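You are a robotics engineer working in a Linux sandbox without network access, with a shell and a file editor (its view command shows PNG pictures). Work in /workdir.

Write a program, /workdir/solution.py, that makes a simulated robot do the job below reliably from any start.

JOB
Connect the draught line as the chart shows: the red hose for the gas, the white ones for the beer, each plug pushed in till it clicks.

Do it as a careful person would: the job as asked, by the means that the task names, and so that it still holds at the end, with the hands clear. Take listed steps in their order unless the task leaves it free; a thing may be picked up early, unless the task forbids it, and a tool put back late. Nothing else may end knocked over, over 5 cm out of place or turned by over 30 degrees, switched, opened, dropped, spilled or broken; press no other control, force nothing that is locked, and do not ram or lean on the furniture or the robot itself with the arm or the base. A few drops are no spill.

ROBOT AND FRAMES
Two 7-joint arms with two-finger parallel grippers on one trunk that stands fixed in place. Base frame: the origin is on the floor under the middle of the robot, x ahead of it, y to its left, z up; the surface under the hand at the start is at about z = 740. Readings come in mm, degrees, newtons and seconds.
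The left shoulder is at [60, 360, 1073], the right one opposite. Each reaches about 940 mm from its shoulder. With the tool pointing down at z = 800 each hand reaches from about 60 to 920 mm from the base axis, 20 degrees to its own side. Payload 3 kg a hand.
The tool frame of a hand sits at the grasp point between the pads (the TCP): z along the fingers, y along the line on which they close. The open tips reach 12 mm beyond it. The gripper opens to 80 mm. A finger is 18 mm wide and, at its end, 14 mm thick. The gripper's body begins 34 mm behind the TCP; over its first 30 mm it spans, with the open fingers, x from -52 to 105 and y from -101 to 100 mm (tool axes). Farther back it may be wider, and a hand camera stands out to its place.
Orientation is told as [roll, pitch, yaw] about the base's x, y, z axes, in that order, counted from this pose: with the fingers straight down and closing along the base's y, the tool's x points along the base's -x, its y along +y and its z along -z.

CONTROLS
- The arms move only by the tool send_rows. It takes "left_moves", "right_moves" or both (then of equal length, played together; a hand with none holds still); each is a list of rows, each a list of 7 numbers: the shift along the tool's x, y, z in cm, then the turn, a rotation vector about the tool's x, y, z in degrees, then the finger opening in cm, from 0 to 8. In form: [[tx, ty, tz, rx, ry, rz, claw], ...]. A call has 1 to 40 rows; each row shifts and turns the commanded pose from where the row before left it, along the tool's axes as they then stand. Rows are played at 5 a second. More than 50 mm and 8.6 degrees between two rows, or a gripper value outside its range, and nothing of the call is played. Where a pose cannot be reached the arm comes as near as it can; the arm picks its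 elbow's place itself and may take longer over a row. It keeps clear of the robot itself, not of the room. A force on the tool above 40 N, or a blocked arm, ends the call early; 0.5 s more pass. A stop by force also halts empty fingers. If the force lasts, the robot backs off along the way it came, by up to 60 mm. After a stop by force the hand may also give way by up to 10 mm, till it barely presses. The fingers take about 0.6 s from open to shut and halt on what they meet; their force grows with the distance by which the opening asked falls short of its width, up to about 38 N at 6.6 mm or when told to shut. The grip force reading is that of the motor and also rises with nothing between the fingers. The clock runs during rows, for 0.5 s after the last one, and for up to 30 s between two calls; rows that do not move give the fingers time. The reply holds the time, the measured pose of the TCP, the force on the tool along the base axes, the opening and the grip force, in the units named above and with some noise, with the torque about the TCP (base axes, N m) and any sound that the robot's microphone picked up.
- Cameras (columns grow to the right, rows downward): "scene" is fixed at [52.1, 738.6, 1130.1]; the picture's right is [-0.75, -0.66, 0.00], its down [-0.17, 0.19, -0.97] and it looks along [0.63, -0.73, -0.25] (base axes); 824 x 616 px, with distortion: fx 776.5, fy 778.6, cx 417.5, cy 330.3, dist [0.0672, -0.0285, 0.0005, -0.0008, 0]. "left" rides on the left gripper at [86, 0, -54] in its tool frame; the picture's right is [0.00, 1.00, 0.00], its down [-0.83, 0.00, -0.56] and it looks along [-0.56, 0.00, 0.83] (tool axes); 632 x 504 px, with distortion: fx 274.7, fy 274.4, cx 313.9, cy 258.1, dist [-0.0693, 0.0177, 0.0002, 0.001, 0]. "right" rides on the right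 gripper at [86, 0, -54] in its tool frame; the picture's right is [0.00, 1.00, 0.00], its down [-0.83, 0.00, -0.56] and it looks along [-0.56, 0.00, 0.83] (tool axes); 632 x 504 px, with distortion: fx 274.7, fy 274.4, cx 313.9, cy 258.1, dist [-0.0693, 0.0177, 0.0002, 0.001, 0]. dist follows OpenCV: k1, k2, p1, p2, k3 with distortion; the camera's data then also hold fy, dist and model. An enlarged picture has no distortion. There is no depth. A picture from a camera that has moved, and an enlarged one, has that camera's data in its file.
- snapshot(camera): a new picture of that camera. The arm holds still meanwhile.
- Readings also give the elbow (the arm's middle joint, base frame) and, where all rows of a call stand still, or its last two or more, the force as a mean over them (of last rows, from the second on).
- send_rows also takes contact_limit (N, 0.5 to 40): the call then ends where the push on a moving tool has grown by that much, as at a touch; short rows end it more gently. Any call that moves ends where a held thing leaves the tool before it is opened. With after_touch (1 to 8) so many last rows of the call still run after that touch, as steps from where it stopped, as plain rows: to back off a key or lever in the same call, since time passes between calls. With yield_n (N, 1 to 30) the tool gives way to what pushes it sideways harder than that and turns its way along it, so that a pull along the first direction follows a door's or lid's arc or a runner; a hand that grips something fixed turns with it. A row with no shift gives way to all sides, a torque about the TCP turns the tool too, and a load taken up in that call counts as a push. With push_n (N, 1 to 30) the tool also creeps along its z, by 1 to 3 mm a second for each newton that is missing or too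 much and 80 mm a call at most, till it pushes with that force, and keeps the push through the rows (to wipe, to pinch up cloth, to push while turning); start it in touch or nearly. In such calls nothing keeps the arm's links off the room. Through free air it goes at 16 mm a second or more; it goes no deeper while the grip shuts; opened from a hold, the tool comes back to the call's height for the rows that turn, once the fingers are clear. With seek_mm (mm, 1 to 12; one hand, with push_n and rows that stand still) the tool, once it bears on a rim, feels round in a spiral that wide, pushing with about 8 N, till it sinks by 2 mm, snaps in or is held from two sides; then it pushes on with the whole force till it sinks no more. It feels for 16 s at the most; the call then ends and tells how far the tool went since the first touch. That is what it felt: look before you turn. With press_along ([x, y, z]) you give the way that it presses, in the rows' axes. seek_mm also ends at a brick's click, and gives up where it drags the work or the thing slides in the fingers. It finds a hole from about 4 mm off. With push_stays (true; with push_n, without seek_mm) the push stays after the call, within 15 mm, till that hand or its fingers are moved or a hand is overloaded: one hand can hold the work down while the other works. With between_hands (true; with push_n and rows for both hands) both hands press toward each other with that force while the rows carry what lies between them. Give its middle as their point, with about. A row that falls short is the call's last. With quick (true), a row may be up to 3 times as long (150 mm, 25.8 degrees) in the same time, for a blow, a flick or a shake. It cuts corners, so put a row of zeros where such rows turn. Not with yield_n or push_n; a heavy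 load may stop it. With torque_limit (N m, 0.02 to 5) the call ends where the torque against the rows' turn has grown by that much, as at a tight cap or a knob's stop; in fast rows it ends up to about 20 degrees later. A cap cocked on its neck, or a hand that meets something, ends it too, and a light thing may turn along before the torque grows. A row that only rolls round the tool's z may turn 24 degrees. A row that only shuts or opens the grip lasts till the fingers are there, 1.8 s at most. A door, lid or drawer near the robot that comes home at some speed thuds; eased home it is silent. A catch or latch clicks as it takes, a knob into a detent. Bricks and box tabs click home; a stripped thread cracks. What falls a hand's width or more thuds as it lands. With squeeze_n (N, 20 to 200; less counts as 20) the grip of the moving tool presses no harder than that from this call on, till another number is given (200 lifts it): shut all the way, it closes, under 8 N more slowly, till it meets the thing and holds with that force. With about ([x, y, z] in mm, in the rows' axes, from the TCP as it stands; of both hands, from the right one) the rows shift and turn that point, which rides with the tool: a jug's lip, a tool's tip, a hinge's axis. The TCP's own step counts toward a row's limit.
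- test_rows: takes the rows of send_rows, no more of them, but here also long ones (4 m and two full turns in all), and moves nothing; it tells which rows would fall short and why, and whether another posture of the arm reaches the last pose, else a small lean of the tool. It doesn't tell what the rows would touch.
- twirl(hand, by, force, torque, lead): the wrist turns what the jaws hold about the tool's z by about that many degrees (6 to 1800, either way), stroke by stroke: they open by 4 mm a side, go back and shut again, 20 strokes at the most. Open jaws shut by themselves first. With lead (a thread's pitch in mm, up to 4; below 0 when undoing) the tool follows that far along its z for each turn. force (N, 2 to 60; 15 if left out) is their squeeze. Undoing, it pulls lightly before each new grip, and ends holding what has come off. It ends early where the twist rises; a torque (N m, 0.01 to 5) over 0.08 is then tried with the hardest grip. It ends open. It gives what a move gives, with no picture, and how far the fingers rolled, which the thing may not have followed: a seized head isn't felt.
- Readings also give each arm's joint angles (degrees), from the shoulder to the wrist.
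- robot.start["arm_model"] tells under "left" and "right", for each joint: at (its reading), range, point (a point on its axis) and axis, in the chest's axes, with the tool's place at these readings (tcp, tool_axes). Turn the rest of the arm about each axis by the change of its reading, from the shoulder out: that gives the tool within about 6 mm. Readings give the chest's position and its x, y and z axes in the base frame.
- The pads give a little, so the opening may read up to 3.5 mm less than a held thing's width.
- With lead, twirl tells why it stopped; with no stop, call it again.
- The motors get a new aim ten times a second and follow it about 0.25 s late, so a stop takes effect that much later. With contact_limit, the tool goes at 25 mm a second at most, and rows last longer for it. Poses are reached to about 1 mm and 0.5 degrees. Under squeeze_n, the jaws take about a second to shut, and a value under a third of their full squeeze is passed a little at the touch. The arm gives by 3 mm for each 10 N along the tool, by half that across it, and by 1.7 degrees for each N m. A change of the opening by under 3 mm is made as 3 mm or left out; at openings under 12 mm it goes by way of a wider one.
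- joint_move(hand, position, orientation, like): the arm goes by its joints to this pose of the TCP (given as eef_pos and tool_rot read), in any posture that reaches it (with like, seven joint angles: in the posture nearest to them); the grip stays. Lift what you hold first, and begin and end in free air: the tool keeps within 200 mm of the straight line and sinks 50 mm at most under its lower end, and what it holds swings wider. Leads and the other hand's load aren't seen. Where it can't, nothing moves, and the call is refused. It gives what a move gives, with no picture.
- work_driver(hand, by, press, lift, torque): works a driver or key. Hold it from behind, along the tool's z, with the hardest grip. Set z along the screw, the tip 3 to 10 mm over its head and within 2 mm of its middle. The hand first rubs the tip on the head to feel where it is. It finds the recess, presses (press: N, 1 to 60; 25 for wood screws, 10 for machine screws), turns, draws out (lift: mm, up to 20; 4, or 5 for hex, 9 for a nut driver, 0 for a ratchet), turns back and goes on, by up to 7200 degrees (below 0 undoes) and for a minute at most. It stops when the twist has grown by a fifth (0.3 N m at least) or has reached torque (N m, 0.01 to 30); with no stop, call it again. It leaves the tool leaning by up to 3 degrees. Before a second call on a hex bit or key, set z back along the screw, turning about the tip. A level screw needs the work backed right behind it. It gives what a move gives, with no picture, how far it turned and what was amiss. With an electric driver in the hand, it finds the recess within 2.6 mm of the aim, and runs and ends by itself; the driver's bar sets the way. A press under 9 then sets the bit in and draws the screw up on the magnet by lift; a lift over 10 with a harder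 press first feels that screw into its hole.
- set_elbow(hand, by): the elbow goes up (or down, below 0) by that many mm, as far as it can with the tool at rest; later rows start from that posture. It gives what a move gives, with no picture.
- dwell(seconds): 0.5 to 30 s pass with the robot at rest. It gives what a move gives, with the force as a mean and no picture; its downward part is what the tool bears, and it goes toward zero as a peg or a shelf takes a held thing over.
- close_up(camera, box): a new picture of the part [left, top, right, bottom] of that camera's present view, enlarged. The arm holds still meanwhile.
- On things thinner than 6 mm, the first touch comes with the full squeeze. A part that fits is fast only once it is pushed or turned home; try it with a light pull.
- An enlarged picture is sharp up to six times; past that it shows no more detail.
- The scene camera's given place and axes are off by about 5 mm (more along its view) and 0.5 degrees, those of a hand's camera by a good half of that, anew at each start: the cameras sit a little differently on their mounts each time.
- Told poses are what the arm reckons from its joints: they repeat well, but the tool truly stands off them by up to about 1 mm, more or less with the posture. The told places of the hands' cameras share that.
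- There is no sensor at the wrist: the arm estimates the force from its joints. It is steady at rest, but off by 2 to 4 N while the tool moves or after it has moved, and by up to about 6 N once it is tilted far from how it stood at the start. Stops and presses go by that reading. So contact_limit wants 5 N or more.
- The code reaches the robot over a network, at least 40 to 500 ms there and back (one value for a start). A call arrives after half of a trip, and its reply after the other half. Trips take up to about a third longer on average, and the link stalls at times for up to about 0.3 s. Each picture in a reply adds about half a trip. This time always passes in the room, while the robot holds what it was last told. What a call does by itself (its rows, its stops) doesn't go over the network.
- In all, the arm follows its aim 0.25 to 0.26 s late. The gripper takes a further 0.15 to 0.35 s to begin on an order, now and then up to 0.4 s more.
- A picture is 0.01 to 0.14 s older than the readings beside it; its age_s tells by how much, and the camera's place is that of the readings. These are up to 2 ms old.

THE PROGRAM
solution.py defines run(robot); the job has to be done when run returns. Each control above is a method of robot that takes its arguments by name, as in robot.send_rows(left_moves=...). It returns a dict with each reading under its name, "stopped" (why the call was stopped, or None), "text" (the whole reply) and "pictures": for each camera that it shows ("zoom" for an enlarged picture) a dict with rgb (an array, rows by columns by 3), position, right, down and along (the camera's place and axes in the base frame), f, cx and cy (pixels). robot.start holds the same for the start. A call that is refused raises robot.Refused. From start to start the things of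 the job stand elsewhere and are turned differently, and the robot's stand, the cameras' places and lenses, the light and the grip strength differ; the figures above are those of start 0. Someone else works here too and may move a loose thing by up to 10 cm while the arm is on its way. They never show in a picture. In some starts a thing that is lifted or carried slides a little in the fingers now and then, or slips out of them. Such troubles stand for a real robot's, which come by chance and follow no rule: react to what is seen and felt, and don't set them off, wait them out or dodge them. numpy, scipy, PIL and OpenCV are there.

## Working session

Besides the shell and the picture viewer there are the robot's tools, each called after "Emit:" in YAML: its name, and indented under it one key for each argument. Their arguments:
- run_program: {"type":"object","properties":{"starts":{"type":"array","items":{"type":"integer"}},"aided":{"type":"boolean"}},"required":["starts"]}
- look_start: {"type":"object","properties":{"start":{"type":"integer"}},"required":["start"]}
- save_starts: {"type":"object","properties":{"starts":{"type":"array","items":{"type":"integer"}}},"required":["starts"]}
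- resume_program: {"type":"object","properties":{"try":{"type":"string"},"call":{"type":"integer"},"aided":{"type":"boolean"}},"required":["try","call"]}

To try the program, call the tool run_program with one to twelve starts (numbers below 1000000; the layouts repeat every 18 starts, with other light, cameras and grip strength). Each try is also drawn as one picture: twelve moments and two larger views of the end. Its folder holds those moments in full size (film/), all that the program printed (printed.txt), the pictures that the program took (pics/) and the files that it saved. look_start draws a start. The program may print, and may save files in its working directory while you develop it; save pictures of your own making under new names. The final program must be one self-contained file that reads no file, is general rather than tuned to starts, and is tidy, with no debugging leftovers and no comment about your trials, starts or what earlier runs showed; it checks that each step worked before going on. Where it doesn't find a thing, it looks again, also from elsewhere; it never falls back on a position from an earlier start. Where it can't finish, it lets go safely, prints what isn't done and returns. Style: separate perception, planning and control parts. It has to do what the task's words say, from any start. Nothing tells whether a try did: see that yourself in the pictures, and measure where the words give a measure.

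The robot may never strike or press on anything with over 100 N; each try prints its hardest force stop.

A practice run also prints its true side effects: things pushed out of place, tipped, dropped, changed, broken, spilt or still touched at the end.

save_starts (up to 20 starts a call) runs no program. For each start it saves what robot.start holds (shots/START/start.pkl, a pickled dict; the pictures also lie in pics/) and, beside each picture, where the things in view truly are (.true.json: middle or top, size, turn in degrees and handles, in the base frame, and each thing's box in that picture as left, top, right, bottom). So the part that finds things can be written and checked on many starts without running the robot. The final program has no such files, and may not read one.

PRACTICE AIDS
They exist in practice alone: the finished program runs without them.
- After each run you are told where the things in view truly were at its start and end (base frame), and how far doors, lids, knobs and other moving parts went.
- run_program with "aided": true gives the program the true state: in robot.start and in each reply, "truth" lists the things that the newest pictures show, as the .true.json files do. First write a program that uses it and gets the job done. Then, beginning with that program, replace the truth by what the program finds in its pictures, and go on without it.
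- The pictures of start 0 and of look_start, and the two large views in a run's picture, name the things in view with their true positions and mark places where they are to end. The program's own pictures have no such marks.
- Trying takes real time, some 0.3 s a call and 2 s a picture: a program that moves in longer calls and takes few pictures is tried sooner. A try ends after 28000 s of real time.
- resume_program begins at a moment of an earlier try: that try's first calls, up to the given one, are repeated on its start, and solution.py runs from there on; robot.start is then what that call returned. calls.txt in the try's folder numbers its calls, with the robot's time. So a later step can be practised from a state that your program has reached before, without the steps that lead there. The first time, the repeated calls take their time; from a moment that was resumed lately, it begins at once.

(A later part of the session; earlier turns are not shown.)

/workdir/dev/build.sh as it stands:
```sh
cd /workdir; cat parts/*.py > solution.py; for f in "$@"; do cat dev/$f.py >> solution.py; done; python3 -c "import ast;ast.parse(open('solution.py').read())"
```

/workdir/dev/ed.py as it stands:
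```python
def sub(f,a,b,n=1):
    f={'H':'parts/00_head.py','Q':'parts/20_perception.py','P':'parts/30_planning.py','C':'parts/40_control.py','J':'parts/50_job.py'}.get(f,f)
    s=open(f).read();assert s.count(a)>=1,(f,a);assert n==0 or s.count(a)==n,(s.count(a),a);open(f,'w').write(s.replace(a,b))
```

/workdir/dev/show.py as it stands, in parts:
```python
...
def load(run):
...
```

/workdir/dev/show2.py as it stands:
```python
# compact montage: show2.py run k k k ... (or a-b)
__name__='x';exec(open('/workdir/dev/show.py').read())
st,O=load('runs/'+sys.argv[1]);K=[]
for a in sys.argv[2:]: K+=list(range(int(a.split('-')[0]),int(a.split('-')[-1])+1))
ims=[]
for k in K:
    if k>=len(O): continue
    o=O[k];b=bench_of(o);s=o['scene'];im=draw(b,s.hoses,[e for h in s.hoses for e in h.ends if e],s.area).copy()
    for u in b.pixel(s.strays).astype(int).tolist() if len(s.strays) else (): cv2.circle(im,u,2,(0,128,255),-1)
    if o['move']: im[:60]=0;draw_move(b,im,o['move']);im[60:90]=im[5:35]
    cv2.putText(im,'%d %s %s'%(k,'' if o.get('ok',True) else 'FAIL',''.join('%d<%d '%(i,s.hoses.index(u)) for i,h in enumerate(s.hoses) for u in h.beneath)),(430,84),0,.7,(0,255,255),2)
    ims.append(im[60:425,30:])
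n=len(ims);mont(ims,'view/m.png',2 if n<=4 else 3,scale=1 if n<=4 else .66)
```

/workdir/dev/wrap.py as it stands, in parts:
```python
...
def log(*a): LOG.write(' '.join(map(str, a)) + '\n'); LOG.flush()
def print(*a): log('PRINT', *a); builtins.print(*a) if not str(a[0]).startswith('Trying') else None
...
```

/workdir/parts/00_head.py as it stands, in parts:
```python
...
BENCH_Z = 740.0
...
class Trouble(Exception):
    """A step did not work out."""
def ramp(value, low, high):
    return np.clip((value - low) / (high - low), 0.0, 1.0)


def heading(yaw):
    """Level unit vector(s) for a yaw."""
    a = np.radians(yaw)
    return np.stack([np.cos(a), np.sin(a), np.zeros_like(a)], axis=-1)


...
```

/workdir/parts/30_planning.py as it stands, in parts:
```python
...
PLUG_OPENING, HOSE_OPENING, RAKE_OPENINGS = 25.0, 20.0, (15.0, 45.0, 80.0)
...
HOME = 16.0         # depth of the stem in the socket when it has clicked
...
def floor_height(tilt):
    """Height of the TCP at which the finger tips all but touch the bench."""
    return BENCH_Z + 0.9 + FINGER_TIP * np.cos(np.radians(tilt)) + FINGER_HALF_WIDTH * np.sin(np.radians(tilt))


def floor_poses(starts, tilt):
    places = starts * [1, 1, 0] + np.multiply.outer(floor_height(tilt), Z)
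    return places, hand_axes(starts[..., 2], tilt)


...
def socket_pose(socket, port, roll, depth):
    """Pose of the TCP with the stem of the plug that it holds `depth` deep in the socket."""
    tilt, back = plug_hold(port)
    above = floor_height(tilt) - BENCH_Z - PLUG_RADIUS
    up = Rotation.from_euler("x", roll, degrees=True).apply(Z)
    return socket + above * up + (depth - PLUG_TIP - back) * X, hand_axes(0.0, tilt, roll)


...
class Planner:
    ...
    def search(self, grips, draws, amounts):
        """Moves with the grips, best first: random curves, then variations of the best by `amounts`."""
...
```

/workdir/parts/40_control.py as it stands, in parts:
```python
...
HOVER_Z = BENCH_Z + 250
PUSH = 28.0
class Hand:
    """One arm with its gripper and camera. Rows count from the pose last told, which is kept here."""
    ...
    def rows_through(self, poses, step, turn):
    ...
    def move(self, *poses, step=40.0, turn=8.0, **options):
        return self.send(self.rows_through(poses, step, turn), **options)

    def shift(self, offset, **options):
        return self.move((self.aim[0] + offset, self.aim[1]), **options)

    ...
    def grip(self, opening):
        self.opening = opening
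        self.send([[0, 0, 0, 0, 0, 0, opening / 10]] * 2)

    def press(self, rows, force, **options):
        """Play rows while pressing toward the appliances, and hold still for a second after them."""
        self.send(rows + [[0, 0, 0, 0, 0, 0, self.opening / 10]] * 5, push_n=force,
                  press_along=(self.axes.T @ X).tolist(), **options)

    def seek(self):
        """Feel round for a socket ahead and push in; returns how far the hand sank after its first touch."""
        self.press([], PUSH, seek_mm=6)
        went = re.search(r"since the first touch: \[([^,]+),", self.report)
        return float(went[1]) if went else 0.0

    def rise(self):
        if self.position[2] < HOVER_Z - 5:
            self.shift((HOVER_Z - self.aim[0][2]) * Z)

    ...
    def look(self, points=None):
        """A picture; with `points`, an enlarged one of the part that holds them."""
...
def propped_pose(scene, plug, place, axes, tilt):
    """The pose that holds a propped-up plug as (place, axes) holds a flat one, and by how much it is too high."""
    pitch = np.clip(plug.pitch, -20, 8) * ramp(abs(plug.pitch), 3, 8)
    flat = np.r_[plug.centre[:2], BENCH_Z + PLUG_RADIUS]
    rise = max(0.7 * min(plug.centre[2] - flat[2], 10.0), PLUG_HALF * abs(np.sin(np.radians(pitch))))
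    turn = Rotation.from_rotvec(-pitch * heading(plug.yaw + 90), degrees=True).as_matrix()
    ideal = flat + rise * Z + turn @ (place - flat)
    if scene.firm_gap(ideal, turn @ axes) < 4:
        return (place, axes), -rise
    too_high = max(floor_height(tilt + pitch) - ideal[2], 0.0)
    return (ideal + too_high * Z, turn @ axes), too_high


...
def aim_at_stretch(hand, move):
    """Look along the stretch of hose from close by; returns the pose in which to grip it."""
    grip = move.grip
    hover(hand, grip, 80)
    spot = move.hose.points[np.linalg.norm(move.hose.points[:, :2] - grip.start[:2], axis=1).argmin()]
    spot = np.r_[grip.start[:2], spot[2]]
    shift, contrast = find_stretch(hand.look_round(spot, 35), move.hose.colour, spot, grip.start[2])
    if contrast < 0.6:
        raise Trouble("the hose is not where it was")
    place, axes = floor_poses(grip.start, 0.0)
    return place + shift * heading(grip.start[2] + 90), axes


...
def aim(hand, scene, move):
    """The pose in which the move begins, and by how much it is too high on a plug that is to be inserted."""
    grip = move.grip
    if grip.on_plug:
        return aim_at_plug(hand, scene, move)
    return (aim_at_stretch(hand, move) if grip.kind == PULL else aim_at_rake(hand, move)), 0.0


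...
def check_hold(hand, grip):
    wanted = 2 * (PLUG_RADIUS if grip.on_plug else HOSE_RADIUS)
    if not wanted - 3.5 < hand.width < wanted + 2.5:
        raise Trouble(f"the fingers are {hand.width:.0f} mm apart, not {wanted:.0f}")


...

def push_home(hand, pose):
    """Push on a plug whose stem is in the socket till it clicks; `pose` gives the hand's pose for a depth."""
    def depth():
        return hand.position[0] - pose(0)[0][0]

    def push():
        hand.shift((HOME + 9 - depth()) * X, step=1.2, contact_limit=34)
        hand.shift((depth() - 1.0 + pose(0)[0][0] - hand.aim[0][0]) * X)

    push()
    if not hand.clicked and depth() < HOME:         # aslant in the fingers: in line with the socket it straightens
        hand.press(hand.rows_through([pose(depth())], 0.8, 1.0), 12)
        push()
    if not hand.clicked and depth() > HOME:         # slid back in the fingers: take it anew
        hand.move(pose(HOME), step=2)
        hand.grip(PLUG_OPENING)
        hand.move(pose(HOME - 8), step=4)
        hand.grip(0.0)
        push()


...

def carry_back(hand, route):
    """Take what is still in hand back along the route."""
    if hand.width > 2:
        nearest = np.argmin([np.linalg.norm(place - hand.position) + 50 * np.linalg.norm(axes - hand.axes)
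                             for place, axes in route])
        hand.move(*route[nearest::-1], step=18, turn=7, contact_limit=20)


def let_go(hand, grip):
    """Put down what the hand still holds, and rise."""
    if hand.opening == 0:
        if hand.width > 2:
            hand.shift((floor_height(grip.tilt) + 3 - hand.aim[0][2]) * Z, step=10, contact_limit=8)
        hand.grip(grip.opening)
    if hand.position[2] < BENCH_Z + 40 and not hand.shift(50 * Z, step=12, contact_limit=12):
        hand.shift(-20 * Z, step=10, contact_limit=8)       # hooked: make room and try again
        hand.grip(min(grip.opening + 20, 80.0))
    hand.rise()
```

```bash
cd /workdir && export OMP_NUM_THREADS=1 && python3 - <<'E'
exec(open('/workdir/dev/ed.py').read())
a=open('parts/40_control.py').read()
i=a.index('def let_go(')
new='''def withdraw(hand):
    """Rise from the bench; returns False, back down again, if a hose has hooked on a finger."""
    start = hand.aim[0][2]
    for height in (BENCH_Z + 85, HOVER_Z):
        if hand.aim[0][2] < height and not hand.shift((height - hand.aim[0][2]) * Z, step=20, contact_limit=10):
            hand.shift(min(start + 5 - hand.aim[0][2], 0.0) * Z, step=20)
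            return False
        hand.opening = 80.0
    return True


def let_go(hand, grip):
    """Put down what the hand still holds, and rise."""
    if hand.opening == 0:
        if hand.width > 2:
            hand.shift((floor_height(grip.tilt) + 3 - hand.aim[0][2]) * Z, step=10, contact_limit=8)
        hand.grip(grip.opening)
    for opening in (50.0, 80.0, 30.0):
        if withdraw(hand):
            return
        hand.grip(opening)
'''
open('parts/40_control.py','w').write(a[:i]+new)
E
grep -n "w 5\.\|w 4\.\|stopped" runs/021_start46/log.txt | sed -n 1,3p >/dev/null; awk '/^MOVE/{n++} n==13' runs/021_start46/log.txt | cut -c1-260 | sed 's/J \[[^]]*\]//'
```

```text
MOVE pull red left None link 15 [635.4 293.   -5.2] cost 10.04 0.30 [579.3 300.4 -26.5]
   598.5 l [634.7 293.4 990.6] [0.0, 0.0, -5.4] F [-1.2, 0.7, 0.6] w 19.8 
   600.3 l [635.6 292.7 821.1] [0.1, 0.2, -5.4] F [-1.4, 0.2, 0.5] w 19.8 
   STRETCH [635.4 293.  743. ] (np.float64(-14.0), np.float32(0.99891156))
   TEST 19 True
   601.9 l [633.9 279.2 803.3] [0.2, 0.2, -5.4] F [-0.8, 1.3, 1.4] w 19.8 
   604.5 l [634.4 279.1 754.2] [0.1, 0.1, -5.4] F [-1.0, 1.0, 1.8] w 19.8 
   606.0 l [634.2 279.  753.3] [0.1, 0.1, -5.4] F [-0.2, 1.2, 1.1] w 0.0 
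   607.5 l [634.2 279.  753.3] [0.1, 0.1, -5.4] F [-0.2, 1.3, 1.2] w 20.1 
   608.5 l [633.8 279.  767.7] [0.1, 0.1, -5.4] F [-1.0, 1.0, -0.9] w 20.1 
   610.0 l [633.9 279.  767.7] [0.1, 0.1, -5.4] F [-1.1, 0.6, -0.7] w 5.3 
   611.4 l [635.8 292.3 778.9] [0.1, 0.1, -5.5] F [0.0, 0.9, -1.8] w 5.3 
   613.1 l [631.6 292.  780.2] [0.2, -0.2, -4.8] F [5.7, -1.5, 1.2] w 5.3  stopped in row 5 (left hand): the force on the tool changed by as much as was asked; the commanded pose now lies on the row's line, as far along as the tool g
   614.4 l [634.  294.1 777.3] [-0.1, 0.0, -5.6] F [2.1, -1.1, 0.4] w 5.3 
   616.0 l [634.9 293.7 757.3] [-0.1, -0.2, -5.7] F [6.0, -1.6, 3.4] w 5.3 
   618.4 l [636.  292.7 757.8] [-0.1, -0.2, -5.7] F [-0.9, 1.6, -0.5] w 20.5 
   621.1 l [632.5 295.  804.7] [-0.2, 0.2, -5.4] F [0.0, 1.0, -1.2] w 20.5 
   623.9 l [639.2 293.4 959.8] [-0.8, 0.3, -6.0] F [3.9, 0.3, -7.6] w 20.5  stops so far: 1, the hardest at 57 N stopped in row 5 (left hand): the force on the tool passed its limit at 57 N (the readings are from after the stop); the
PRINT Trying anew: the hose has caught on something or slipped
   626.1 l [645.1 291.9 966. ] [-1.5, 0.7, -6.5] F [4.0, 2.3, -8.5] w 20.5  stops so far: 2, the hardest at 57 N stopped in row 1 (left hand): the force on the tool passed its limit at 42 N (the readings are from after the stop); th
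   627.5 l [666.7 242.6 976.2] [-2.7, 2.7, -5.1] F [7.8, 8.5, -19.3] w 21.4  stops so far: 3, the hardest at 57 N stopped (left hand): the force on the tool passed its limit at 46 N (the readings are from after the stop); the command
   628.6 l [657.2 235.  973.1] [-3.4, 2.6, -5.2] F [11.9, 12.6, -24.2] w 22.1  stops so far: 4, the hardest at 62 N stopped (left hand): the force on the tool passed its limit at 62 N (the readings are from after the stop); the comma
PRINT Looking again: the left hand cannot get there
   629.7 l [657.1 241.3 972.7] [-4.0, 2.6, -5.5] F [8.1, 7.3, -17.8] w 21.4  stops so far: 5, the hardest at 62 N stopped in row 1 (left hand): the force on the tool passed its limit at 47 N (the readings are from after the stop); th
   631.2 l [ 651.7  133.4 1095.4] [-0.2, 8.1, 0.0] F [-0.6, 2.3, -1.9] w 20.5  heard: pop stops so far: 5, the hardest at 62 N
SCENE () [('r', [], 263, 44, False, []), ('w', [], 439, 51, True, [0]), ('w', [], 434, 44, True, [3]), ('w', [], 438, 44, True, [2])] strays 0
```

```bash
cd /workdir && export OMP_NUM_THREADS=1 && python3 - <<'E'
exec(open('/workdir/dev/ed.py').read())
sub('C','step=20, contact_limit=10):','step=20, contact_limit=12):')
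sub('C','''ramp(abs(plug.pitch), 3, 8)''','''ramp(abs(plug.pitch), 4, 9)''')
sub('C','''    if contrast < 0.6:
        raise Trouble("the hose is not where it was")
    place, axes = floor_poses(grip.start, 0.0)''','''    if contrast < 0.6:
        raise Trouble("the hose is not where it was")
    place, axes = floor_poses(grip.start, 0.0)''')
E
cat > dev/e11.py <<'E'

ERR = [(-9, 0), (9, 0), (-15, 0), (0, 6), (15, 0), (-20, 0), (-7, 4), (0, 0)] + [(0, 0)] * 30
_pp = propped_pose
def propped_pose(scene, plug, place, axes, tilt):
    (place, axes), th = _pp(scene, plug, place, axes, tilt)
    dp, db = ERR.pop(0); log('PRINT inject', dp, db)
    turn = Rotation.from_rotvec(-dp * heading(plug.yaw + 90), degrees=True).as_matrix()
    return (place + (1.0 if dp > 0 else 0.6) * Z + db * heading(plug.yaw), turn @ axes), th
E
sh dev/build.sh wrap e11
```

```text
(no output)
```

Emit:
run_program:
  starts: [48]

```text
start 48: the program ran to its end; ended at 2197 s after 867 calls; force stops 15, the hardest at 42 N; side effects: none; picture: runs/024_start48/film.png
truly, at the start (base frame, mm): red hose middle [613.0, 337.0, 744.0]; hose plug middle [614.0, 202.0, 748.0], turned 18.0 degrees; hose plug middle [668.0, 214.0, 748.0], turned 17.0 degrees; white hose middle [567.0, 252.0, 744.0]; hose plug middle [538.0, 136.0, 748.0], turned -19.0 degrees; hose plug middle [590.0, 115.0, 748.0], turned 0.0 degrees; white hose middle [629.0, -99.0, 744.0]; hose plug middle [640.0, 35.0, 748.0], turned -13.0 degrees; hose plug middle [693.0, 19.0, 748.0], turned -13.0 degrees; white hose middle [499.0, -82.0, 744.0]; hose plug middle [476.0, 50.0, 748.0], turned 2.0 degrees; hose plug middle [532.0, 48.0, 748.0], turned 1.0 degrees; notched divider middle [565.0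, 445.0, 780.0], turned 0.0 degrees; stubby bottle middle [697.0, 457.0, 824.0], turned -15.0 degrees; thumb nut middle [512.0, 530.0, 747.0], turned -90.0 degrees; locking peg middle [567.0, 546.0, 749.0], turned -90.0 degrees
truly, at the end (base frame, mm): red hose middle [601.0, 302.0, 771.0]; hose plug middle [730.0, 249.0, 792.0], turned -90.0 degrees; hose plug middle [729.0, 350.0, 792.0], turned -90.0 degrees; white hose middle [620.0, 53.0, 781.0]; hose plug middle [729.0, -76.0, 792.0], turned -87.0 degrees; hose plug middle [729.0, 201.0, 792.0], turned 88.0 degrees; white hose middle [613.0, -96.0, 772.0]; hose plug middle [728.0, 23.0, 791.0], turned 38.0 degrees; hose plug middle [729.0, -220.0, 792.0], turned 57.0 degrees; white hose middle [610.0, -18.0, 768.0]; hose plug middle [729.0, 87.0, 792.0], turned -79.0 degrees; hose plug middle [729.0, -124.0, 792.0], turned 21.0 degrees; notched divider middle [565.0, 445.0, 780.0], turned 0.0 degrees; thumb nut middle [512.0, 530.0, 747.0], turned -90.0 degrees; thumb nut middle [512.0, 585.0, 747.0], turned -90.0 degrees; locking peg middle [567.0, 546.0, 749.0], turned -90.0 degrees
All four lines are connected.
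hI!II!I!I!I!I!I!pI!I!IIpI!pI!pI!pIhhIIhII cpu 109
```

```bash
cd /workdir && cat > dev/ins.py <<'E'
# condensed insertion logs: ins.py RUN k...
import re,sys
T=open('/workdir/runs/'+sys.argv[1]+'/log.txt').read().split('\nMOVE ')[1:]
for k in map(int,sys.argv[2:]):
    L=T[k].split('\nSCENE')[0].split('\n');print('==',k,L[0][:60])
    for l in L[1:]:
        if 'TEST' in l: continue
        m=re.match(r'\s+([\d.]+) (\w) (\[.*?\]) (\[.*?\]) F (\[.*?\]) w ([\d.]+) J \[.*?\](.*)',l)
        if not m: print('   ',l.strip()[:90]);continue
        e=m[7];e=' '.join(re.findall(r'touch: \[.*?\]|heard: \w+|limit at \d+|changed|sank|left the tool|drags|slides',e))
        f=lambda s:' '.join('%.0f'%float(x) for x in re.findall(r'-?[\d.]+',s))
        print('  ',' '.join(m[3].strip('[]').split()),'|',f(m[4]),'|F',f(m[5]),'w',m[6],e)
E
grep -E "MOVE|PRINT" runs/024_start48/log.txt | cut -c1-70 | awk '/^MOVE/{printf "\n%d %s", n++, $0; next}{printf " | %s", $0}' | cut -c1-200; echo; python3 dev/ins.py 024_start48 1 2 3 | cut -c1-130
```

```text
0 MOVE hoist white right None link 21 [636.8  25.6  73. ] cost 7.91 0.42
1 MOVE insert white right TAP IN link 0 [ 666.1 -106.1   26. ] cost 7.07 | PRINT inject -9 0 | PRINT Trying anew: the plug does not click
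2 MOVE insert white right TAP IN link 0 [ 667.9 -109.7   32. ] cost 8.62 | PRINT inject 9 0
3 MOVE insert white right COOLER OUT link 21 [639.9 -84.   43. ] cost 0. | PRINT inject -15 0 | PRINT Trying anew: the plug does not click
4 MOVE insert white left COOLER OUT link 21 [643.4 -89.4  39.5] cost 1.5 | PRINT inject 0 6 | PRINT Trying anew: the plug does not click
5 MOVE insert white right COOLER OUT link 21 [643.6 -95.   33.5] cost 2. | PRINT inject 15 0 | PRINT Trying anew: the fingers met something
6 MOVE insert white right COOLER OUT link 21 [645.1 -98.4  33.5] cost 4. | PRINT inject -20 0 | PRINT Trying anew: the plug does not click
7 MOVE insert white left COOLER OUT link 21 [662.2 -97.   22.5] cost 3.1 | PRINT inject -7 4 | PRINT Trying anew: the plug does not click
8 MOVE insert white right COOLER OUT link 21 [656.5 -96.4  24.5] cost 3. | PRINT inject 0 0 | PRINT Trying anew: the fingers are 0 mm apart, not 17
9 MOVE pull white right None link 17 [635.  -46.5  36.5] cost 6.69 0.30 
10 MOVE insert white right COOLER OUT link 21 [637.7  15.7  50.5] cost 4. | PRINT inject 0 0 | PRINT Trying anew: the plug does not click
11 MOVE insert white left COOLER OUT link 21 [640.5  15.6  46.5] cost 5.5 | PRINT inject 0 0 | PRINT Trying anew: the plug does not click
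12 MOVE insert white right FILTER OUT link 21 [529.8  29.8  79. ] cost 6. | PRINT inject 0 0
13 MOVE insert white right COOLER IN link 21 [530.9  14.   82.5] cost 0.1 | PRINT inject 0 0
14 MOVE pull white left None link 13 [ 558.   -95.8 -149.3] cost 1.71 0.3
15 MOVE insert white right COOLER OUT link 21 [649.5 -14.2  39.5] cost 0. | PRINT inject 0 0 | PRINT Trying anew: the fingers are 0 mm apart, not 17
16 MOVE pull white left None link 13 [ 557.4  -98.9 -153.1] cost 3.75 0.3
17 MOVE insert white right COOLER OUT link 21 [626.4 -42.7  45. ] cost 2. | PRINT inject 0 0 | PRINT Trying anew: the fingers are 0 mm apart, not 17
18 MOVE pull white right None link 14 [ 568.2 -101.2   26. ] cost 5.71 0.
19 MOVE insert white right COOLER OUT link 21 [605.1 -49.3  45. ] cost 4. | PRINT inject 0 0 | PRINT Trying anew: the plug does not click
20 MOVE pull white left None link 18 [ 556.7 -106.9 -125.7] cost 7.40 0.3
21 MOVE insert white right COOLER OUT link 21 [490.7 -67.3  90. ] cost 4. | PRINT inject 0 0
22 MOVE hoist white left None link 21 [ 590.9  117.3 -112.5] cost 10.03 0
23 MOVE hoist red left None link 0 [612.7 206.6 -79. ] cost 8.21 0.00 [67
24 MOVE insert red left CO2 OUT link 21 [640.3 284.9  30. ] cost 7.04 0.0 | PRINT inject 0 0
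25 MOVE insert red left KEG GAS link 21 [645.7 202.3 -39.5] cost 0.08 0.0 | PRINT inject 0 0
26 MOVE hoist white left None link 0 [628.6 122.3 -54.5] cost 11.70 0.00 
27 MOVE insert white left FILTER IN link 0 [627.1 163.5  24. ] cost 8.56  | PRINT inject 0 0
28 MOVE insert white left KEG BEER link 21 [582.7  83.7  35.5] cost 0.13  | PRINT inject 0 0 | PRINT All four lines are connected.

== 1 insert white right TAP IN link 0 [ 666.1 -106.1   26. ] cost
   666.1 -106.5 990.1 | 0 0 26 |F -1 -0 0 w 79.4 
   666.2 -106.7 879.6 | 0 -0 26 |F -1 1 1 w 25.4 
    FIT [ 671.9 -100.5  748.3] 28.1 from [ 672.3 -102.9  748.3] 26.0 q 1.00
   666.8 -104.3 810.7 | -0 -25 28 |F -2 -0 -1 w 25.4 
    FIT [ 672.  -100.7  748.4] 28.1 from [ 671.9 -100.5  748.3] 28.1 q 1.00
    PRINT inject -9 0
   666.9 -103.7 806.5 | 0 -16 28 |F -1 -1 -1 w 25.4 
   666.7 -103.7 756.5 | -0 -16 28 |F -0 0 -0 w 25.4 
   666.7 -103.8 756.5 | -0 -16 28 |F -0 0 -0 w 15.8 
   666.3 -106.6 815.4 | 0 -25 26 |F 0 0 -2 w 15.8 
   663. -220.2 816.2 | 0 -25 0 |F -2 0 -2 w 15.8 
   684.3 -220.9 798.6 | 0 -25 0 |F -0 0 -1 w 15.8 
   701.6 -221.1 798.1 | 0 -25 0 |F -1 -1 -1 w 15.8 
   709.5 -221. 796.5 | 0 -23 1 |F -2 -1 -1 w 15.8 touch: [5.3, -0.6, -1.1] sank
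   710.1 -220.9 795.4 | 0 -23 1 |F -5 0 -0 w 15.8 changed
   710.1 -220.8 795.4 | 0 -23 1 |F -2 0 -4 w 15.8 
   709.9 -220.4 795.3 | -0 -24 0 |F -12 -2 -7 w 15.7 
   711.9 -220.1 795.3 | -0 -24 0 |F -3 -2 1 w 15.8 limit at 40
   711.8 -220. 795.2 | -0 -24 0 |F 1 -2 2 w 15.8 
   701.1 -220. 794.5 | -0 -24 0 |F 1 -1 -1 w 15.8 
   685. -220.2 794.8 | -0 -24 0 |F -1 -0 -1 w 15.7 
   701.4 -220.4 790.9 | 0 -25 0 |F -2 -0 0 w 15.7 
   710.8 -220. 794.8 | 0 -24 0 |F -4 0 -0 w 15.7 touch: [5.2, 1.0, 4.4] sank
   711.8 -219.9 793.9 | 0 -24 -0 |F -5 -0 1 w 15.8 changed
   711.7 -219.9 793.9 | 0 -24 -0 |F -1 -1 -3 w 15.8 
   711.6 -220. 793.7 | -0 -24 0 |F -12 -1 -10 w 15.8 
   714.9 -220.3 793.8 | -0 -24 0 |F -3 -1 -1 w 15.8 limit at 40
   714.8 -220.3 793.8 | -0 -24 0 |F -5 -1 1 w 15.8 
   703.9 -220.6 793.7 | -0 -24 0 |F -1 1 -2 w 15.8 
   684.5 -219.8 793.2 | -0 -24 0 |F -1 -0 -3 w 15.8 
   701.5 -220.1 805.6 | -0 -25 0 |F -1 -0 -1 w 15.8 
   709.7 -218.8 811.1 | -0 -25 0 |F -8 1 -2 w 15.8 touch: [0.2, 1.5, 6.4]
   702.3 -220.9 811.6 | 0 -25 0 |F -1 -2 -4 w 15.8 
   687. -220.3 812.1 | 0 -25 0 |F -1 -1 -1 w 15.8 
   669. -108.4 817.4 | 0 -25 26 |F -1 -0 -2 w 15.8 
   669.8 -107.9 760.9 | 0 -25 26 |F -2 -1 -1 w 15.8 
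   669.7 -108. 760.6 | 0 -25 26 |F -2 -1 -1 w 24.8 
   669.3 -107.9 824.6 | 0 -25 26 |F -2 -0 -2 w 24.8 
   668.7 -108.2 990.1 | 0 -25 26 |F -1 -1 -1 w 79.5 
    PRINT Trying anew: the plug does not click
   600.3 65. 1097.5 | 0 8 -0 |F -1 -0 -0 w 79.5 
== 2 insert white right TAP IN link 0 [ 667.9 -109.7   32. ] cost
   668.5 -110.3 990.1 | 0 0 32 |F -1 0 -0 w 79.5 
   667.9 -110.4 879.6 | -0 -0 32 |F -0 0 1 w 25.0 
    FIT [ 671.3 -104.6  748.3] 33.2 from [ 672.3 -106.9  748.3] 32.0 q 1.00
   666.9 -108.7 810.8 | 0 -25 33 |F -2 1 -1 w 25.0 
    FIT [ 671.4 -104.8  748.3] 33.1 from [ 671.3 -104.6  748.3] 33.2 q 1.00
    PRINT inject 9 0
   666.9 -107.5 807.8 | 0 -34 33 |F -4 2 -2 w 25.0 
   666.4 -108.3 757.9 | 0 -34 33 |F -3 0 1 w 25.0 
   666.3 -108.2 757.5 | 0 -34 33 |F -0 0 -0 w 15.8 
   667.7 -110.3 815.6 | 0 -25 32 |F -1 0 -3 w 15.8 
   661.9 -220.5 816.2 | -0 -25 0 |F -1 -1 0 w 15.8 
   683.6 -220.7 800.1 | -0 -25 0 |F -3 -0 -1 w 15.8 
   701. -221.1 799.7 | -0 -25 0 |F -1 0 -0 w 15.8 
   706.6 -217.6 796.4 | 2 -25 -1 |F -10 -3 -0 w 15.8 touch: [0.0, 2.7, -3.8]
   698.2 -215.8 796. | 2 -25 -1 |F -2 -1 -2 w 15.8 
   686.4 -216.4 796.2 | 2 -25 -1 |F -1 -0 -1 w 15.8 
   703. -218.9 792.9 | 0 -25 -0 |F -1 -0 -1 w 15.8 
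   706.7 -220.8 797.9 | 0 -25 0 |F -10 3 -0 w 15.8 touch: [0.2, -1.9, 5.9]
   699.3 -222.9 798.4 | 0 -25 0 |F -1 0 -1 w 15.8 
   686.9 -223.1 798.4 | 0 -25 0 |F -1 -1 -0 w 15.8 
   703.3 -221.8 807.6 | 0 -25 -0 |F -1 -1 -0 w 15.8 
   713. -220.2 811.1 | -0 -20 0 |F -4 -0 0 w 15.8 touch: [6.4, 2.2, 3.8] sank
   713.2 -220.1 811.4 | -0 -20 0 |F -6 1 2 w 15.8 changed
   713.1 -220.1 811.4 | -0 -20 0 |F -2 1 1 w 15.8 
   713.4 -219.8 803.6 | 0 -25 -0 |F -13 -0 9 w 15.8 
   723.6 -220.2 800.6 | 0 -25 -0 |F -21 -1 7 w 15.8 heard: snap
   723.6 -220.2 800.5 | -0 -25 -0 |F -23 -2 9 w 15.8 
   723.5 -220.2 800.5 | -0 -25 -0 |F -2 -0 2 w 15.7 changed
   724.4 -220.4 798.9 | 0 -25 -0 |F -1 0 -2 w 24.6 
   703.1 -220.6 844.2 | 0 -25 -0 |F -2 0 -1 w 24.6 
   703.6 -220.3 987.9 | 0 -25 -0 |F -1 -0 -1 w 79.8 
   600.2 64.8 1098.2 | -0 8 -0 |F -1 0 0 w 79.8 
== 3 insert white right COOLER OUT link 21 [639.9 -84.   43. ] co
   640. -83.8 990.7 | -0 0 43 |F -0 0 -0 w 79.8 
   640.2 -84.5 880. | 0 -0 43 |F -2 0 1 w 25.1 
    FIT [649.  -73.7 748.3] 43.2 from [649.4 -75.2 748.3] 43.0 q 1.00
   639.9 -83.1 811.4 | 0 -30 43 |F -2 -0 -1 w 25.1 
    FIT [649.  -73.7 748.4] 42.9 from [649.  -73.7 748.3] 43.2 q 1.00
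    PRINT inject -15 0
   639.4 -81.9 806.6 | 0 -15 43 |F -2 0 -2 w 25.1 
   639.9 -82.6 756.3 | -0 -15 43 |F -3 0 -1 w 25.1 
   640. -82.6 756.4 | -0 -15 43 |F -2 0 -1 w 15.8 
   640.1 -84.1 816.1 | 0 -30 43 |F -4 0 -2 w 15.8 
   655.4 22.4 816.2 | -0 -30 0 |F -2 -0 -2 w 15.8 
   677.1 22.7 798. | -0 -30 0 |F -0 -0 -2 w 15.8 
   694.8 22.6 798.1 | -0 -30 0 |F -2 0 -0 w 15.8 
   699. 27. 803.1 | 0 -30 0 |F -10 1 -2 w 15.8 touch: [1.8, 4.3, 5.2]
   691.2 25. 804.5 | 0 -30 0 |F -2 -1 0 w 15.8 
   680. 25.2 804.3 | 0 -30 0 |F -2 -1 -2 w 15.8 
   696.8 20.2 793.5 | 0 -30 -0 |F -2 -1 0 w 15.8 
   701.5 15.8 791.8 | 2 -30 -1 |F -11 -1 -0 w 15.8 touch: [2.8, -5.2, -1.2]
   717.5 18. 787.8 | 2 -31 -1 |F -23 1 -6 w 16.0 
   717.5 18. 787.9 | 2 -31 -1 |F -22 0 -5 w 16.0 
   716.7 18.7 797.8 | 0 -30 -0 |F -17 -4 -8 w 16.0 
   716.6 18.8 797.6 | 0 -30 -0 |F -3 0 -1 w 25.8 
   710.6 24. 804.1 | 0 -29 -0 |F -3 -2 -2 w 25.1 
   710.7 23.7 803.7 | 0 -29 -0 |F -2 -1 -2 w 16.2 
   716. 25.7 802. | 0 -30 -0 |F -22 -4 -3 w 16.2 
   715.9 25.8 802.1 | 0 -30 -0 |F -16 -3 -4 w 16.2 
   711.3 23.6 803.9 | 0 -29 -0 |F -1 1 -1 w 16.2 
   677.4 23.5 803.6 | 0 -29 -0 |F -3 -0 -2 w 16.2 
   694.4 22.9 805.2 | -0 -30 0 |F -2 -2 -0 w 16.2 
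   716.4 29.1 806.2 | -0 -30 0 |F -10 0 -3 w 16.2 touch: [0.2, 6.4, 1.3]
   709.1 28.7 807.9 | -0 -30 0 |F -1 -1 -2 w 16.2 
   680.1 28.2 807.6 | -0 -30 0 |F -2 -0 -1 w 16.2 
   642.2 -83.9 817.1 | -0 -30 43 |F -3 -0 -2 w 16.2 
   642.8 -83.4 762. | -0 -30 43 |F -2 2 2 w 16.2 
   642.5 -84.3 760.7 | -0 -30 43 |F -3 -0 -2 w 25.1 
   642.6 -84.1 823.1 | -0 -30 43 |F -1 0 -2 w 25.1 
   643. -84.6 988.8 | -0 -30 43 |F -2 -1 -3 w 79.8 
    PRINT Trying anew: the plug does not click
   600.1 65.1 1097.5 | -0 8 -0 |F -1 1 0 w 79.8 
```

```bash
cd /workdir && python3 dev/ins.py 024_start48 8 10 11 15 17 | cut -c1-110 | awk '/^==/{n=0} {n++; if (n<24) print}'
```

```text
== 8 insert white right COOLER OUT link 21 [656.5 -96.4  24.5] co
   349.7 480.3 1120.1 | -0 -0 -0 |F 2 -0 -1 w 80.0 
   656.8 -97.4 990.1 | 0 0 24 |F -1 0 2 w 79.8 
   656.5 -97.2 879.9 | -0 0 24 |F -1 0 -0 w 24.5 
    FIT [668.2 -88.8 748.3] 30.7 from [667.3 -92.  748.3] 24.5 q 0.99
   657.3 -95.3 811.3 | -0 -30 31 |F -2 -1 -0 w 24.5 
    FIT [665.7 -90.2 752.6] 30.9 from [668.2 -88.8 748.3] 30.7 q 1.00
    PRINT inject 0 0
   654.7 -98. 809.2 | -0 -33 31 |F -2 -1 -1 w 24.5 
   654.2 -97.8 759. | -0 -33 31 |F -3 -1 -1 w 24.5 
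   654.3 -97.8 759.1 | -0 -33 31 |F -3 -1 -1 w 15.7 
   656. -96.7 816.4 | -0 -30 25 |F -2 -0 0 w 15.7 
   655.6 22.4 815.9 | 0 -30 -0 |F -2 -1 1 w 15.7 
   677. 21.9 798.7 | 0 -30 -0 |F -2 -1 -0 w 15.7 
   693.7 23.2 799.5 | 0 -30 -0 |F -2 -1 1 w 15.7 
   703.1 22.7 797.8 | 0 -28 1 |F -3 -1 1 w 15.7 touch: [6.1, -0.6, -1.8] sank
   703.9 23.2 797.2 | 0 -27 0 |F -6 -1 -1 w 15.7 changed
   703.7 23. 797.2 | 0 -28 0 |F -3 -1 -3 w 15.7 
   703.4 23.1 797.1 | 0 -30 0 |F -12 -2 -5 w 15.7 
   706.9 22.8 798.2 | 0 -29 0 |F -1 0 2 w 15.8 limit at 42
   704.9 23. 797.9 | -0 -29 0 |F 0 -1 3 w 15.8 
   694. 23.6 795.9 | -0 -29 0 |F -1 -1 1 w 15.8 
   675.1 23.2 796.7 | -0 -29 0 |F 0 -2 -1 w 15.8 
== 10 insert white right COOLER OUT link 21 [637.7  15.7  50.5] co
   637.7 15.8 990. | 0 -0 50 |F -1 0 2 w 80.0 
   637.3 16.2 880.8 | 0 0 50 |F -1 0 2 w 25.0 
    FIT [646.4  28.9 748.3] 53.4 from [646.5  26.  748.3] 50.5 q 0.99
   638.8 18.1 811. | 0 -30 54 |F -2 -0 -1 w 25.0 
    FIT [645.   26.7 752.3] 52.9 from [646.4  28.9 748.3] 53.4 q 1.00
    PRINT inject 0 0
   636.7 16.1 809.3 | 0 -32 53 |F -3 1 -1 w 25.0 
   636.7 16.1 759.4 | 0 -32 53 |F -3 1 0 w 25.0 
   636.7 16.1 759.6 | 0 -32 53 |F -3 0 1 w 15.5 
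   637.7 15.1 815.8 | 0 -30 50 |F -3 0 -2 w 15.5 
   655.1 23. 816.2 | -0 -30 0 |F -1 -1 0 w 15.5 
   677.2 23.4 799.8 | -0 -30 0 |F -2 -0 1 w 15.5 
   694.5 23.1 799.7 | -0 -30 0 |F -1 -1 -1 w 15.5 
   704.8 22.4 799.6 | -0 -28 1 |F -4 -0 0 w 15.5 touch: [7.4, -0.3, 0.3] sank
   705.5 22.6 799.4 | -0 -27 1 |F -5 -0 2 w 15.5 changed
   705.5 22.6 799.5 | -0 -27 1 |F -2 -0 0 w 15.5 
   705.2 22.6 799. | 0 -30 0 |F -14 -1 2 w 15.5 
   705.4 22.7 799.4 | -0 -29 0 |F -6 -1 3 w 15.7 limit at 42
   705.4 22.7 799.4 | -0 -29 0 |F -2 1 3 w 15.7 
   695.4 22.3 797.7 | -0 -29 0 |F -1 -1 0 w 15.4 
   678.2 23. 798.4 | -0 -29 0 |F -1 0 1 w 15.4 
   695. 23.3 790.8 | -0 -30 0 |F -3 0 -0 w 15.4 
== 11 insert white left COOLER OUT link 21 [640.5  15.6  46.5] cos
   349.5 -480.4 1120. | 0 0 0 |F -1 1 2 w 80.0 
   641.2 15. 989.7 | 0 -0 46 |F -0 -1 -0 w 80.0 
   640.2 15. 879.8 | 0 -0 46 |F -0 -1 -1 w 25.0 
    FIT [649.5  28.6 748.3] 51.8 from [649.4  25.  748.3] 46.5 q 0.99
   641.1 17.9 811.7 | 0 -30 52 |F 2 -0 -1 w 25.0 
    FIT [647.9  26.2 752.6] 51.6 from [649.5  28.6 748.3] 51.8 q 0.99
    PRINT inject 0 0
   640. 16.3 809. | 0 -34 52 |F 1 -0 -1 w 25.0 
   639.8 15.4 759.1 | 0 -34 51 |F 1 -1 1 w 25.0 
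   639.8 15.3 759. | 0 -34 51 |F 1 -1 1 w 15.8 
   640. 15.3 815.9 | 0 -30 46 |F 1 -0 -2 w 15.8 
   655.7 22.6 816.5 | 0 -30 0 |F 0 1 -2 w 15.7 
   677.2 23.4 798.8 | 0 -30 0 |F 0 -1 -1 w 15.7 
   694.3 22.9 799.3 | 0 -30 0 |F 0 -0 -0 w 15.7 
   703.3 22.4 793.3 | -0 -27 1 |F -1 1 -0 w 15.8 touch: [5.6, -0.6, -5.3] sank
   704.2 21.6 791.1 | -0 -27 1 |F -1 1 -2 w 15.8 changed
   703.9 21.9 791.4 | -0 -28 1 |F -0 1 -4 w 15.8 
   704.1 23. 796.9 | 0 -30 -0 |F -12 0 -9 w 15.8 
   707.9 22.8 798. | 0 -30 -0 |F -1 0 -4 w 15.8 limit at 40
   707.9 22.8 798. | 0 -30 -0 |F 3 0 -2 w 15.8 
   697.1 22.8 797.2 | 0 -30 -0 |F 2 0 -1 w 15.8 
   678. 22.8 797.6 | 0 -30 -0 |F 1 -0 -2 w 15.8 
== 15 insert white right COOLER OUT link 21 [649.5 -14.2  39.5] co
   349.5 480.3 1119.9 | -0 0 -0 |F 2 0 -0 w 79.8 
   649.5 -13.7 990. | -0 0 40 |F -0 -1 3 w 79.7 
   649.6 -13.5 879.7 | 0 0 40 |F -2 0 1 w 25.1 
    FIT [661.5  -4.2 748.3] 42.1 from [661.3  -5.7 748.3] 39.5 q 1.00
   651.6 -13.1 811.6 | 0 -30 42 |F -3 -1 -1 w 25.1 
    FIT [659.5  -5.8 752.1] 41.9 from [661.5  -4.2 748.3] 42.1 q 1.00
    PRINT inject 0 0
   649.9 -14.6 809.9 | 0 -32 42 |F -2 1 -0 w 25.1 
   650. -13.8 759.2 | 0 -32 42 |F -3 -2 -0 w 25.1 
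   649.6 -14.2 759.3 | 0 -32 42 |F -2 -2 1 w 15.7 
   650.1 -13.6 816.2 | -0 -30 40 |F -2 0 -2 w 15.7 
   655.4 23.6 815.8 | 0 -30 0 |F -1 -1 1 w 15.7 
   677.4 23.5 799.9 | 0 -30 0 |F -2 -1 -1 w 15.7 
   695.3 23.6 799.9 | 0 -30 0 |F -2 -0 -0 w 15.7 
   703.2 23.3 796.8 | -0 -28 0 |F -1 0 0 w 15.7 touch: [5.0, -0.3, -2.2] sank
   703.7 23.8 795.7 | -0 -28 -0 |F -3 -0 0 w 15.7 changed
   703.6 23.7 795.7 | -0 -28 -0 |F -2 0 -1 w 15.7 
   703.4 22.9 796. | 0 -30 0 |F -12 -0 -6 w 15.7 
   704.1 23.4 796.2 | -0 -29 0 |F -4 -2 2 w 15.7 limit at 40
   704. 23.4 796.2 | -0 -29 0 |F -3 -1 3 w 15.7 
   693.8 24.1 795.6 | -0 -29 0 |F -2 -1 0 w 15.7 
   677.7 23.4 795.5 | -0 -29 0 |F -1 -1 1 w 15.7 
== 17 insert white right COOLER OUT link 21 [626.4 -42.7  45. ] co
   349.3 479.7 1120.6 | -0 0 -0 |F 1 0 -1 w 80.0 
   626.4 -43.4 989.8 | 0 0 45 |F -2 -0 2 w 80.0 
   626.5 -43.3 879.9 | 0 0 45 |F -2 1 2 w 25.4 
    FIT [636.7 -31.2 748.3] 47.4 from [635.6 -33.5 748.3] 45.0 q 0.99
   627.5 -39.9 811.2 | -0 -30 48 |F -2 0 -1 w 25.4 
    FIT [635.  -33.1 752.1] 47.1 from [636.7 -31.2 748.3] 47.4 q 0.99
    PRINT inject 0 0
   626.6 -42.6 808.9 | 0 -31 47 |F -3 0 -1 w 25.4 
   625.7 -42.7 759.4 | -0 -31 47 |F -2 1 1 w 25.4 
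   625.7 -42.8 759.8 | -0 -31 47 |F -3 -0 2 w 15.7 
   626.2 -41.6 815.6 | 0 -30 45 |F -2 -0 -0 w 15.5 
   655.3 23.5 815.9 | -0 -30 0 |F -2 -1 1 w 15.5 
   677.4 23.5 799.2 | 0 -30 0 |F -2 -1 0 w 15.5 
   694.8 23.1 799.8 | 0 -30 0 |F -2 -2 0 w 15.5 
   702.8 24.8 796.4 | -0 -28 -3 |F -2 -2 2 w 15.5 touch: [4.7, 2.0, -1.7] sank
   703.5 25.2 795.1 | -0 -28 -3 |F -2 -2 -1 w 15.7 changed
   703.4 25.1 795. | -0 -28 -3 |F -1 -0 -2 w 15.7 
   703.2 23.1 795. | -0 -29 0 |F -13 -2 -8 w 15.7 
   707.4 23.1 796.6 | -0 -29 0 |F 2 -1 2 w 15.8 limit at 42
   705.1 23.2 795.9 | -0 -29 0 |F -2 -1 4 w 15.8 
   694.6 24.1 794.4 | -0 -29 0 |F -0 -1 -0 w 15.8 
   675.4 23.3 794.9 | -0 -29 0 |F -2 -1 0 w 15.8 
```

```bash
cd /workdir && export OMP_NUM_THREADS=1 && python3 dev/show2.py 024_start48 3 4 8 10 11 15 17 19 21
```

```text
(no output)
```

View /workdir/view/m.png

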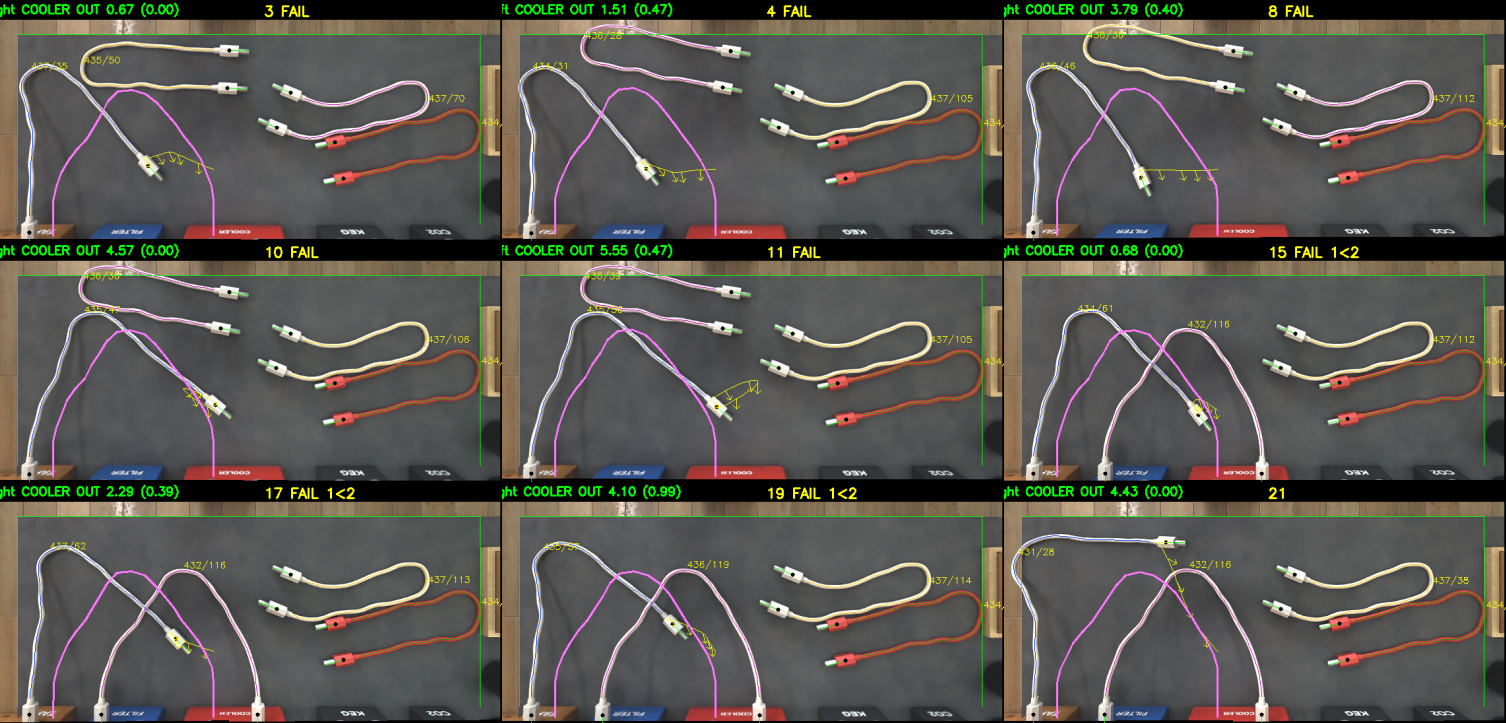

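```bash
cd /workdir && export OMP_NUM_THREADS=1 && python3 - <<'E'
exec(open('/workdir/dev/ed.py').read())
a=open('parts/40_control.py').read()
i,j=a.index('def push_home('),a.index('def carry_back(')
new='''def push_home(hand, pose, mouth):
    """Push on a plug whose stem is in the `mouth` of a socket; `pose` gives the hand's pose for a depth."""
    def depth():
        return hand.position[0] - pose(0)[0][0]

    def push():
        hand.shift((HOME + 9 - depth()) * X, step=1.2, contact_limit=34)

    push()
    sense = 1 if hand.position[2] < pose(0)[0][2] else -1
    for angle in sense * np.array([4, 4, 4, 4, -20, -4, -4]):       # it may sit aslant in the fingers: rock it
        if hand.clicked or depth() > HOME - 4:
            break
        turn = Rotation.from_rotvec(angle * hand.axes[:, 1], degrees=True).as_matrix()
        hand.press(hand.rows_through([(mouth + turn @ (hand.aim[0] - mouth), turn @ hand.aim[1])], 5, 1.5), PUSH)
    if not hand.clicked and depth() > HOME - 4:                     # it is held badly: take it anew
        hand.grip(PLUG_OPENING)
        hand.settle()
        hand.move(pose(min(depth(), HOME) - 6), step=3, turn=3)
        hand.grip(0.0)
        push()


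def plug_in(hand, socket, grip, too_high):
    """Push the plug in hand into the socket till it clicks; the hand holds it `too_high` by so much."""
    def pose(depth):
        place, axes = socket_pose(socket, grip.port, grip.roll, depth)
        return place + too_high * Z, axes

    hand.clicked = False
    hand.move(pose(-20), step=15, contact_limit=20)
    for lower_by in (0, 7, -7):
        hand.move((pose(-3)[0] - lower_by * Z, pose(-3)[1]), step=10, contact_limit=8)
        check_hold(hand, grip)
        entered = hand.seek()
        if entered and not hand.clicked:
            push_home(hand, pose, socket + 3 * X)
        if hand.clicked:
            hand.shift(4 * X, step=1.0, contact_limit=15)       # all the way home
            hand.grip(PLUG_OPENING)
            hand.shift(-50 * hand.axes[:, 2], step=15)
            return
        hand.shift(-10 * X, step=3)
        hand.shift((pose(-20)[0][0] - hand.aim[0][0]) * X, step=10, contact_limit=20)
        hand.settle()
        if entered:
            break
    raise Trouble("the plug does not click")


'''
open('parts/40_control.py','w').write(a[:i]+new+a[j:])
sub('C','''        """Feel round for a socket ahead and push in; returns how far the hand sank after its first touch."""
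        self.press([], PUSH, seek_mm=6)
        went = re.search(r"since the first touch: \\[([^,]+),", self.report)
        return float(went[1]) if went else 0.0
''','''        """Feel round for a socket ahead and push in; returns whether the hand sank after its first touch."""
        self.press([], PUSH, seek_mm=6)
        went = re.search(r"since the first touch: \\[([^,]+),", self.report)
        return bool(went) and float(went[1]) > 2.0

    def settle(self):
        """With no load on the hand, it stands where it was last told to."""
        self.aim = self.position, self.axes
''')
E
cat > dev/e11.py <<'E'

ERR = [(-9, 0), (-6, 0), (7, 0), (-14, 0), (0, 0), (0, 5), (0, 0), (-4, 0), (9, 0), (-11, 0)] + [(0, 0)] * 30
_pp = propped_pose
def propped_pose(scene, plug, place, axes, tilt):
    (place, axes), th = _pp(scene, plug, place, axes, tilt)
    dp, db = ERR.pop(0); log('PRINT inject', dp, db, 'fit pitch %.1f dz %.1f' % (plug.pitch, plug.centre[2] - 748.3), truth(plug.centre))
    turn = Rotation.from_rotvec(-dp * heading(plug.yaw + 90), degrees=True).as_matrix()
    return (place + (1.0 if dp > 0 else 0.6) * Z + db * heading(plug.yaw), turn @ axes), th
R = []
def truth(p):
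    T = [t for s in ('left', 'right', 'scene') for t in R[0].snapshot(camera=s).get('truth', []) if t['name'] == 'hose plug']
    T = sorted(T, key=lambda t: np.linalg.norm(np.array(t['middle']) - p))
    return {k: v for k, v in T[0].items() if k in ('middle', 'tilt')} if T else None
_seek = Hand.seek
def seek(self):
    log('PRINT held', truth(self.position)); return _seek(self)
Hand.seek = seek
_run2 = run
def run(robot):
    R.append(robot); _run2(robot)
MOST_MOVES = 18
E
sh dev/build.sh wrap e11; python3 - <<'E'
import pickle
s,r,z=pickle.load(open('/workdir/runs/022_start46/look.pkl','rb'))
print([t for t in r['truth'] if t['name']=='hose plug'][:2])
E
```

```text
[{'name': 'hose plug', 'centre': [721.0, 249.0, 809.0], 'size': [17.0, 17.0, 53.0], 'yaw': -125.0, 'tilt': 115, 'foot_top_z': [788.0, 831.0]}, {'name': 'hose plug', 'centre': [779.0, 350.0, 792.0], 'size': [17.0, 17.0, 53.0], 'yaw': -89.0, 'tilt': 89, 'foot_top_z': [781.0, 804.0]}]
```

```bash
cd /workdir && sed -i "s/t\['middle'\]/t['centre']/; s/('middle', 'tilt')/('centre', 'tilt')/" dev/e11.py && sh dev/build.sh wrap e11
```

```text
(no output)
```

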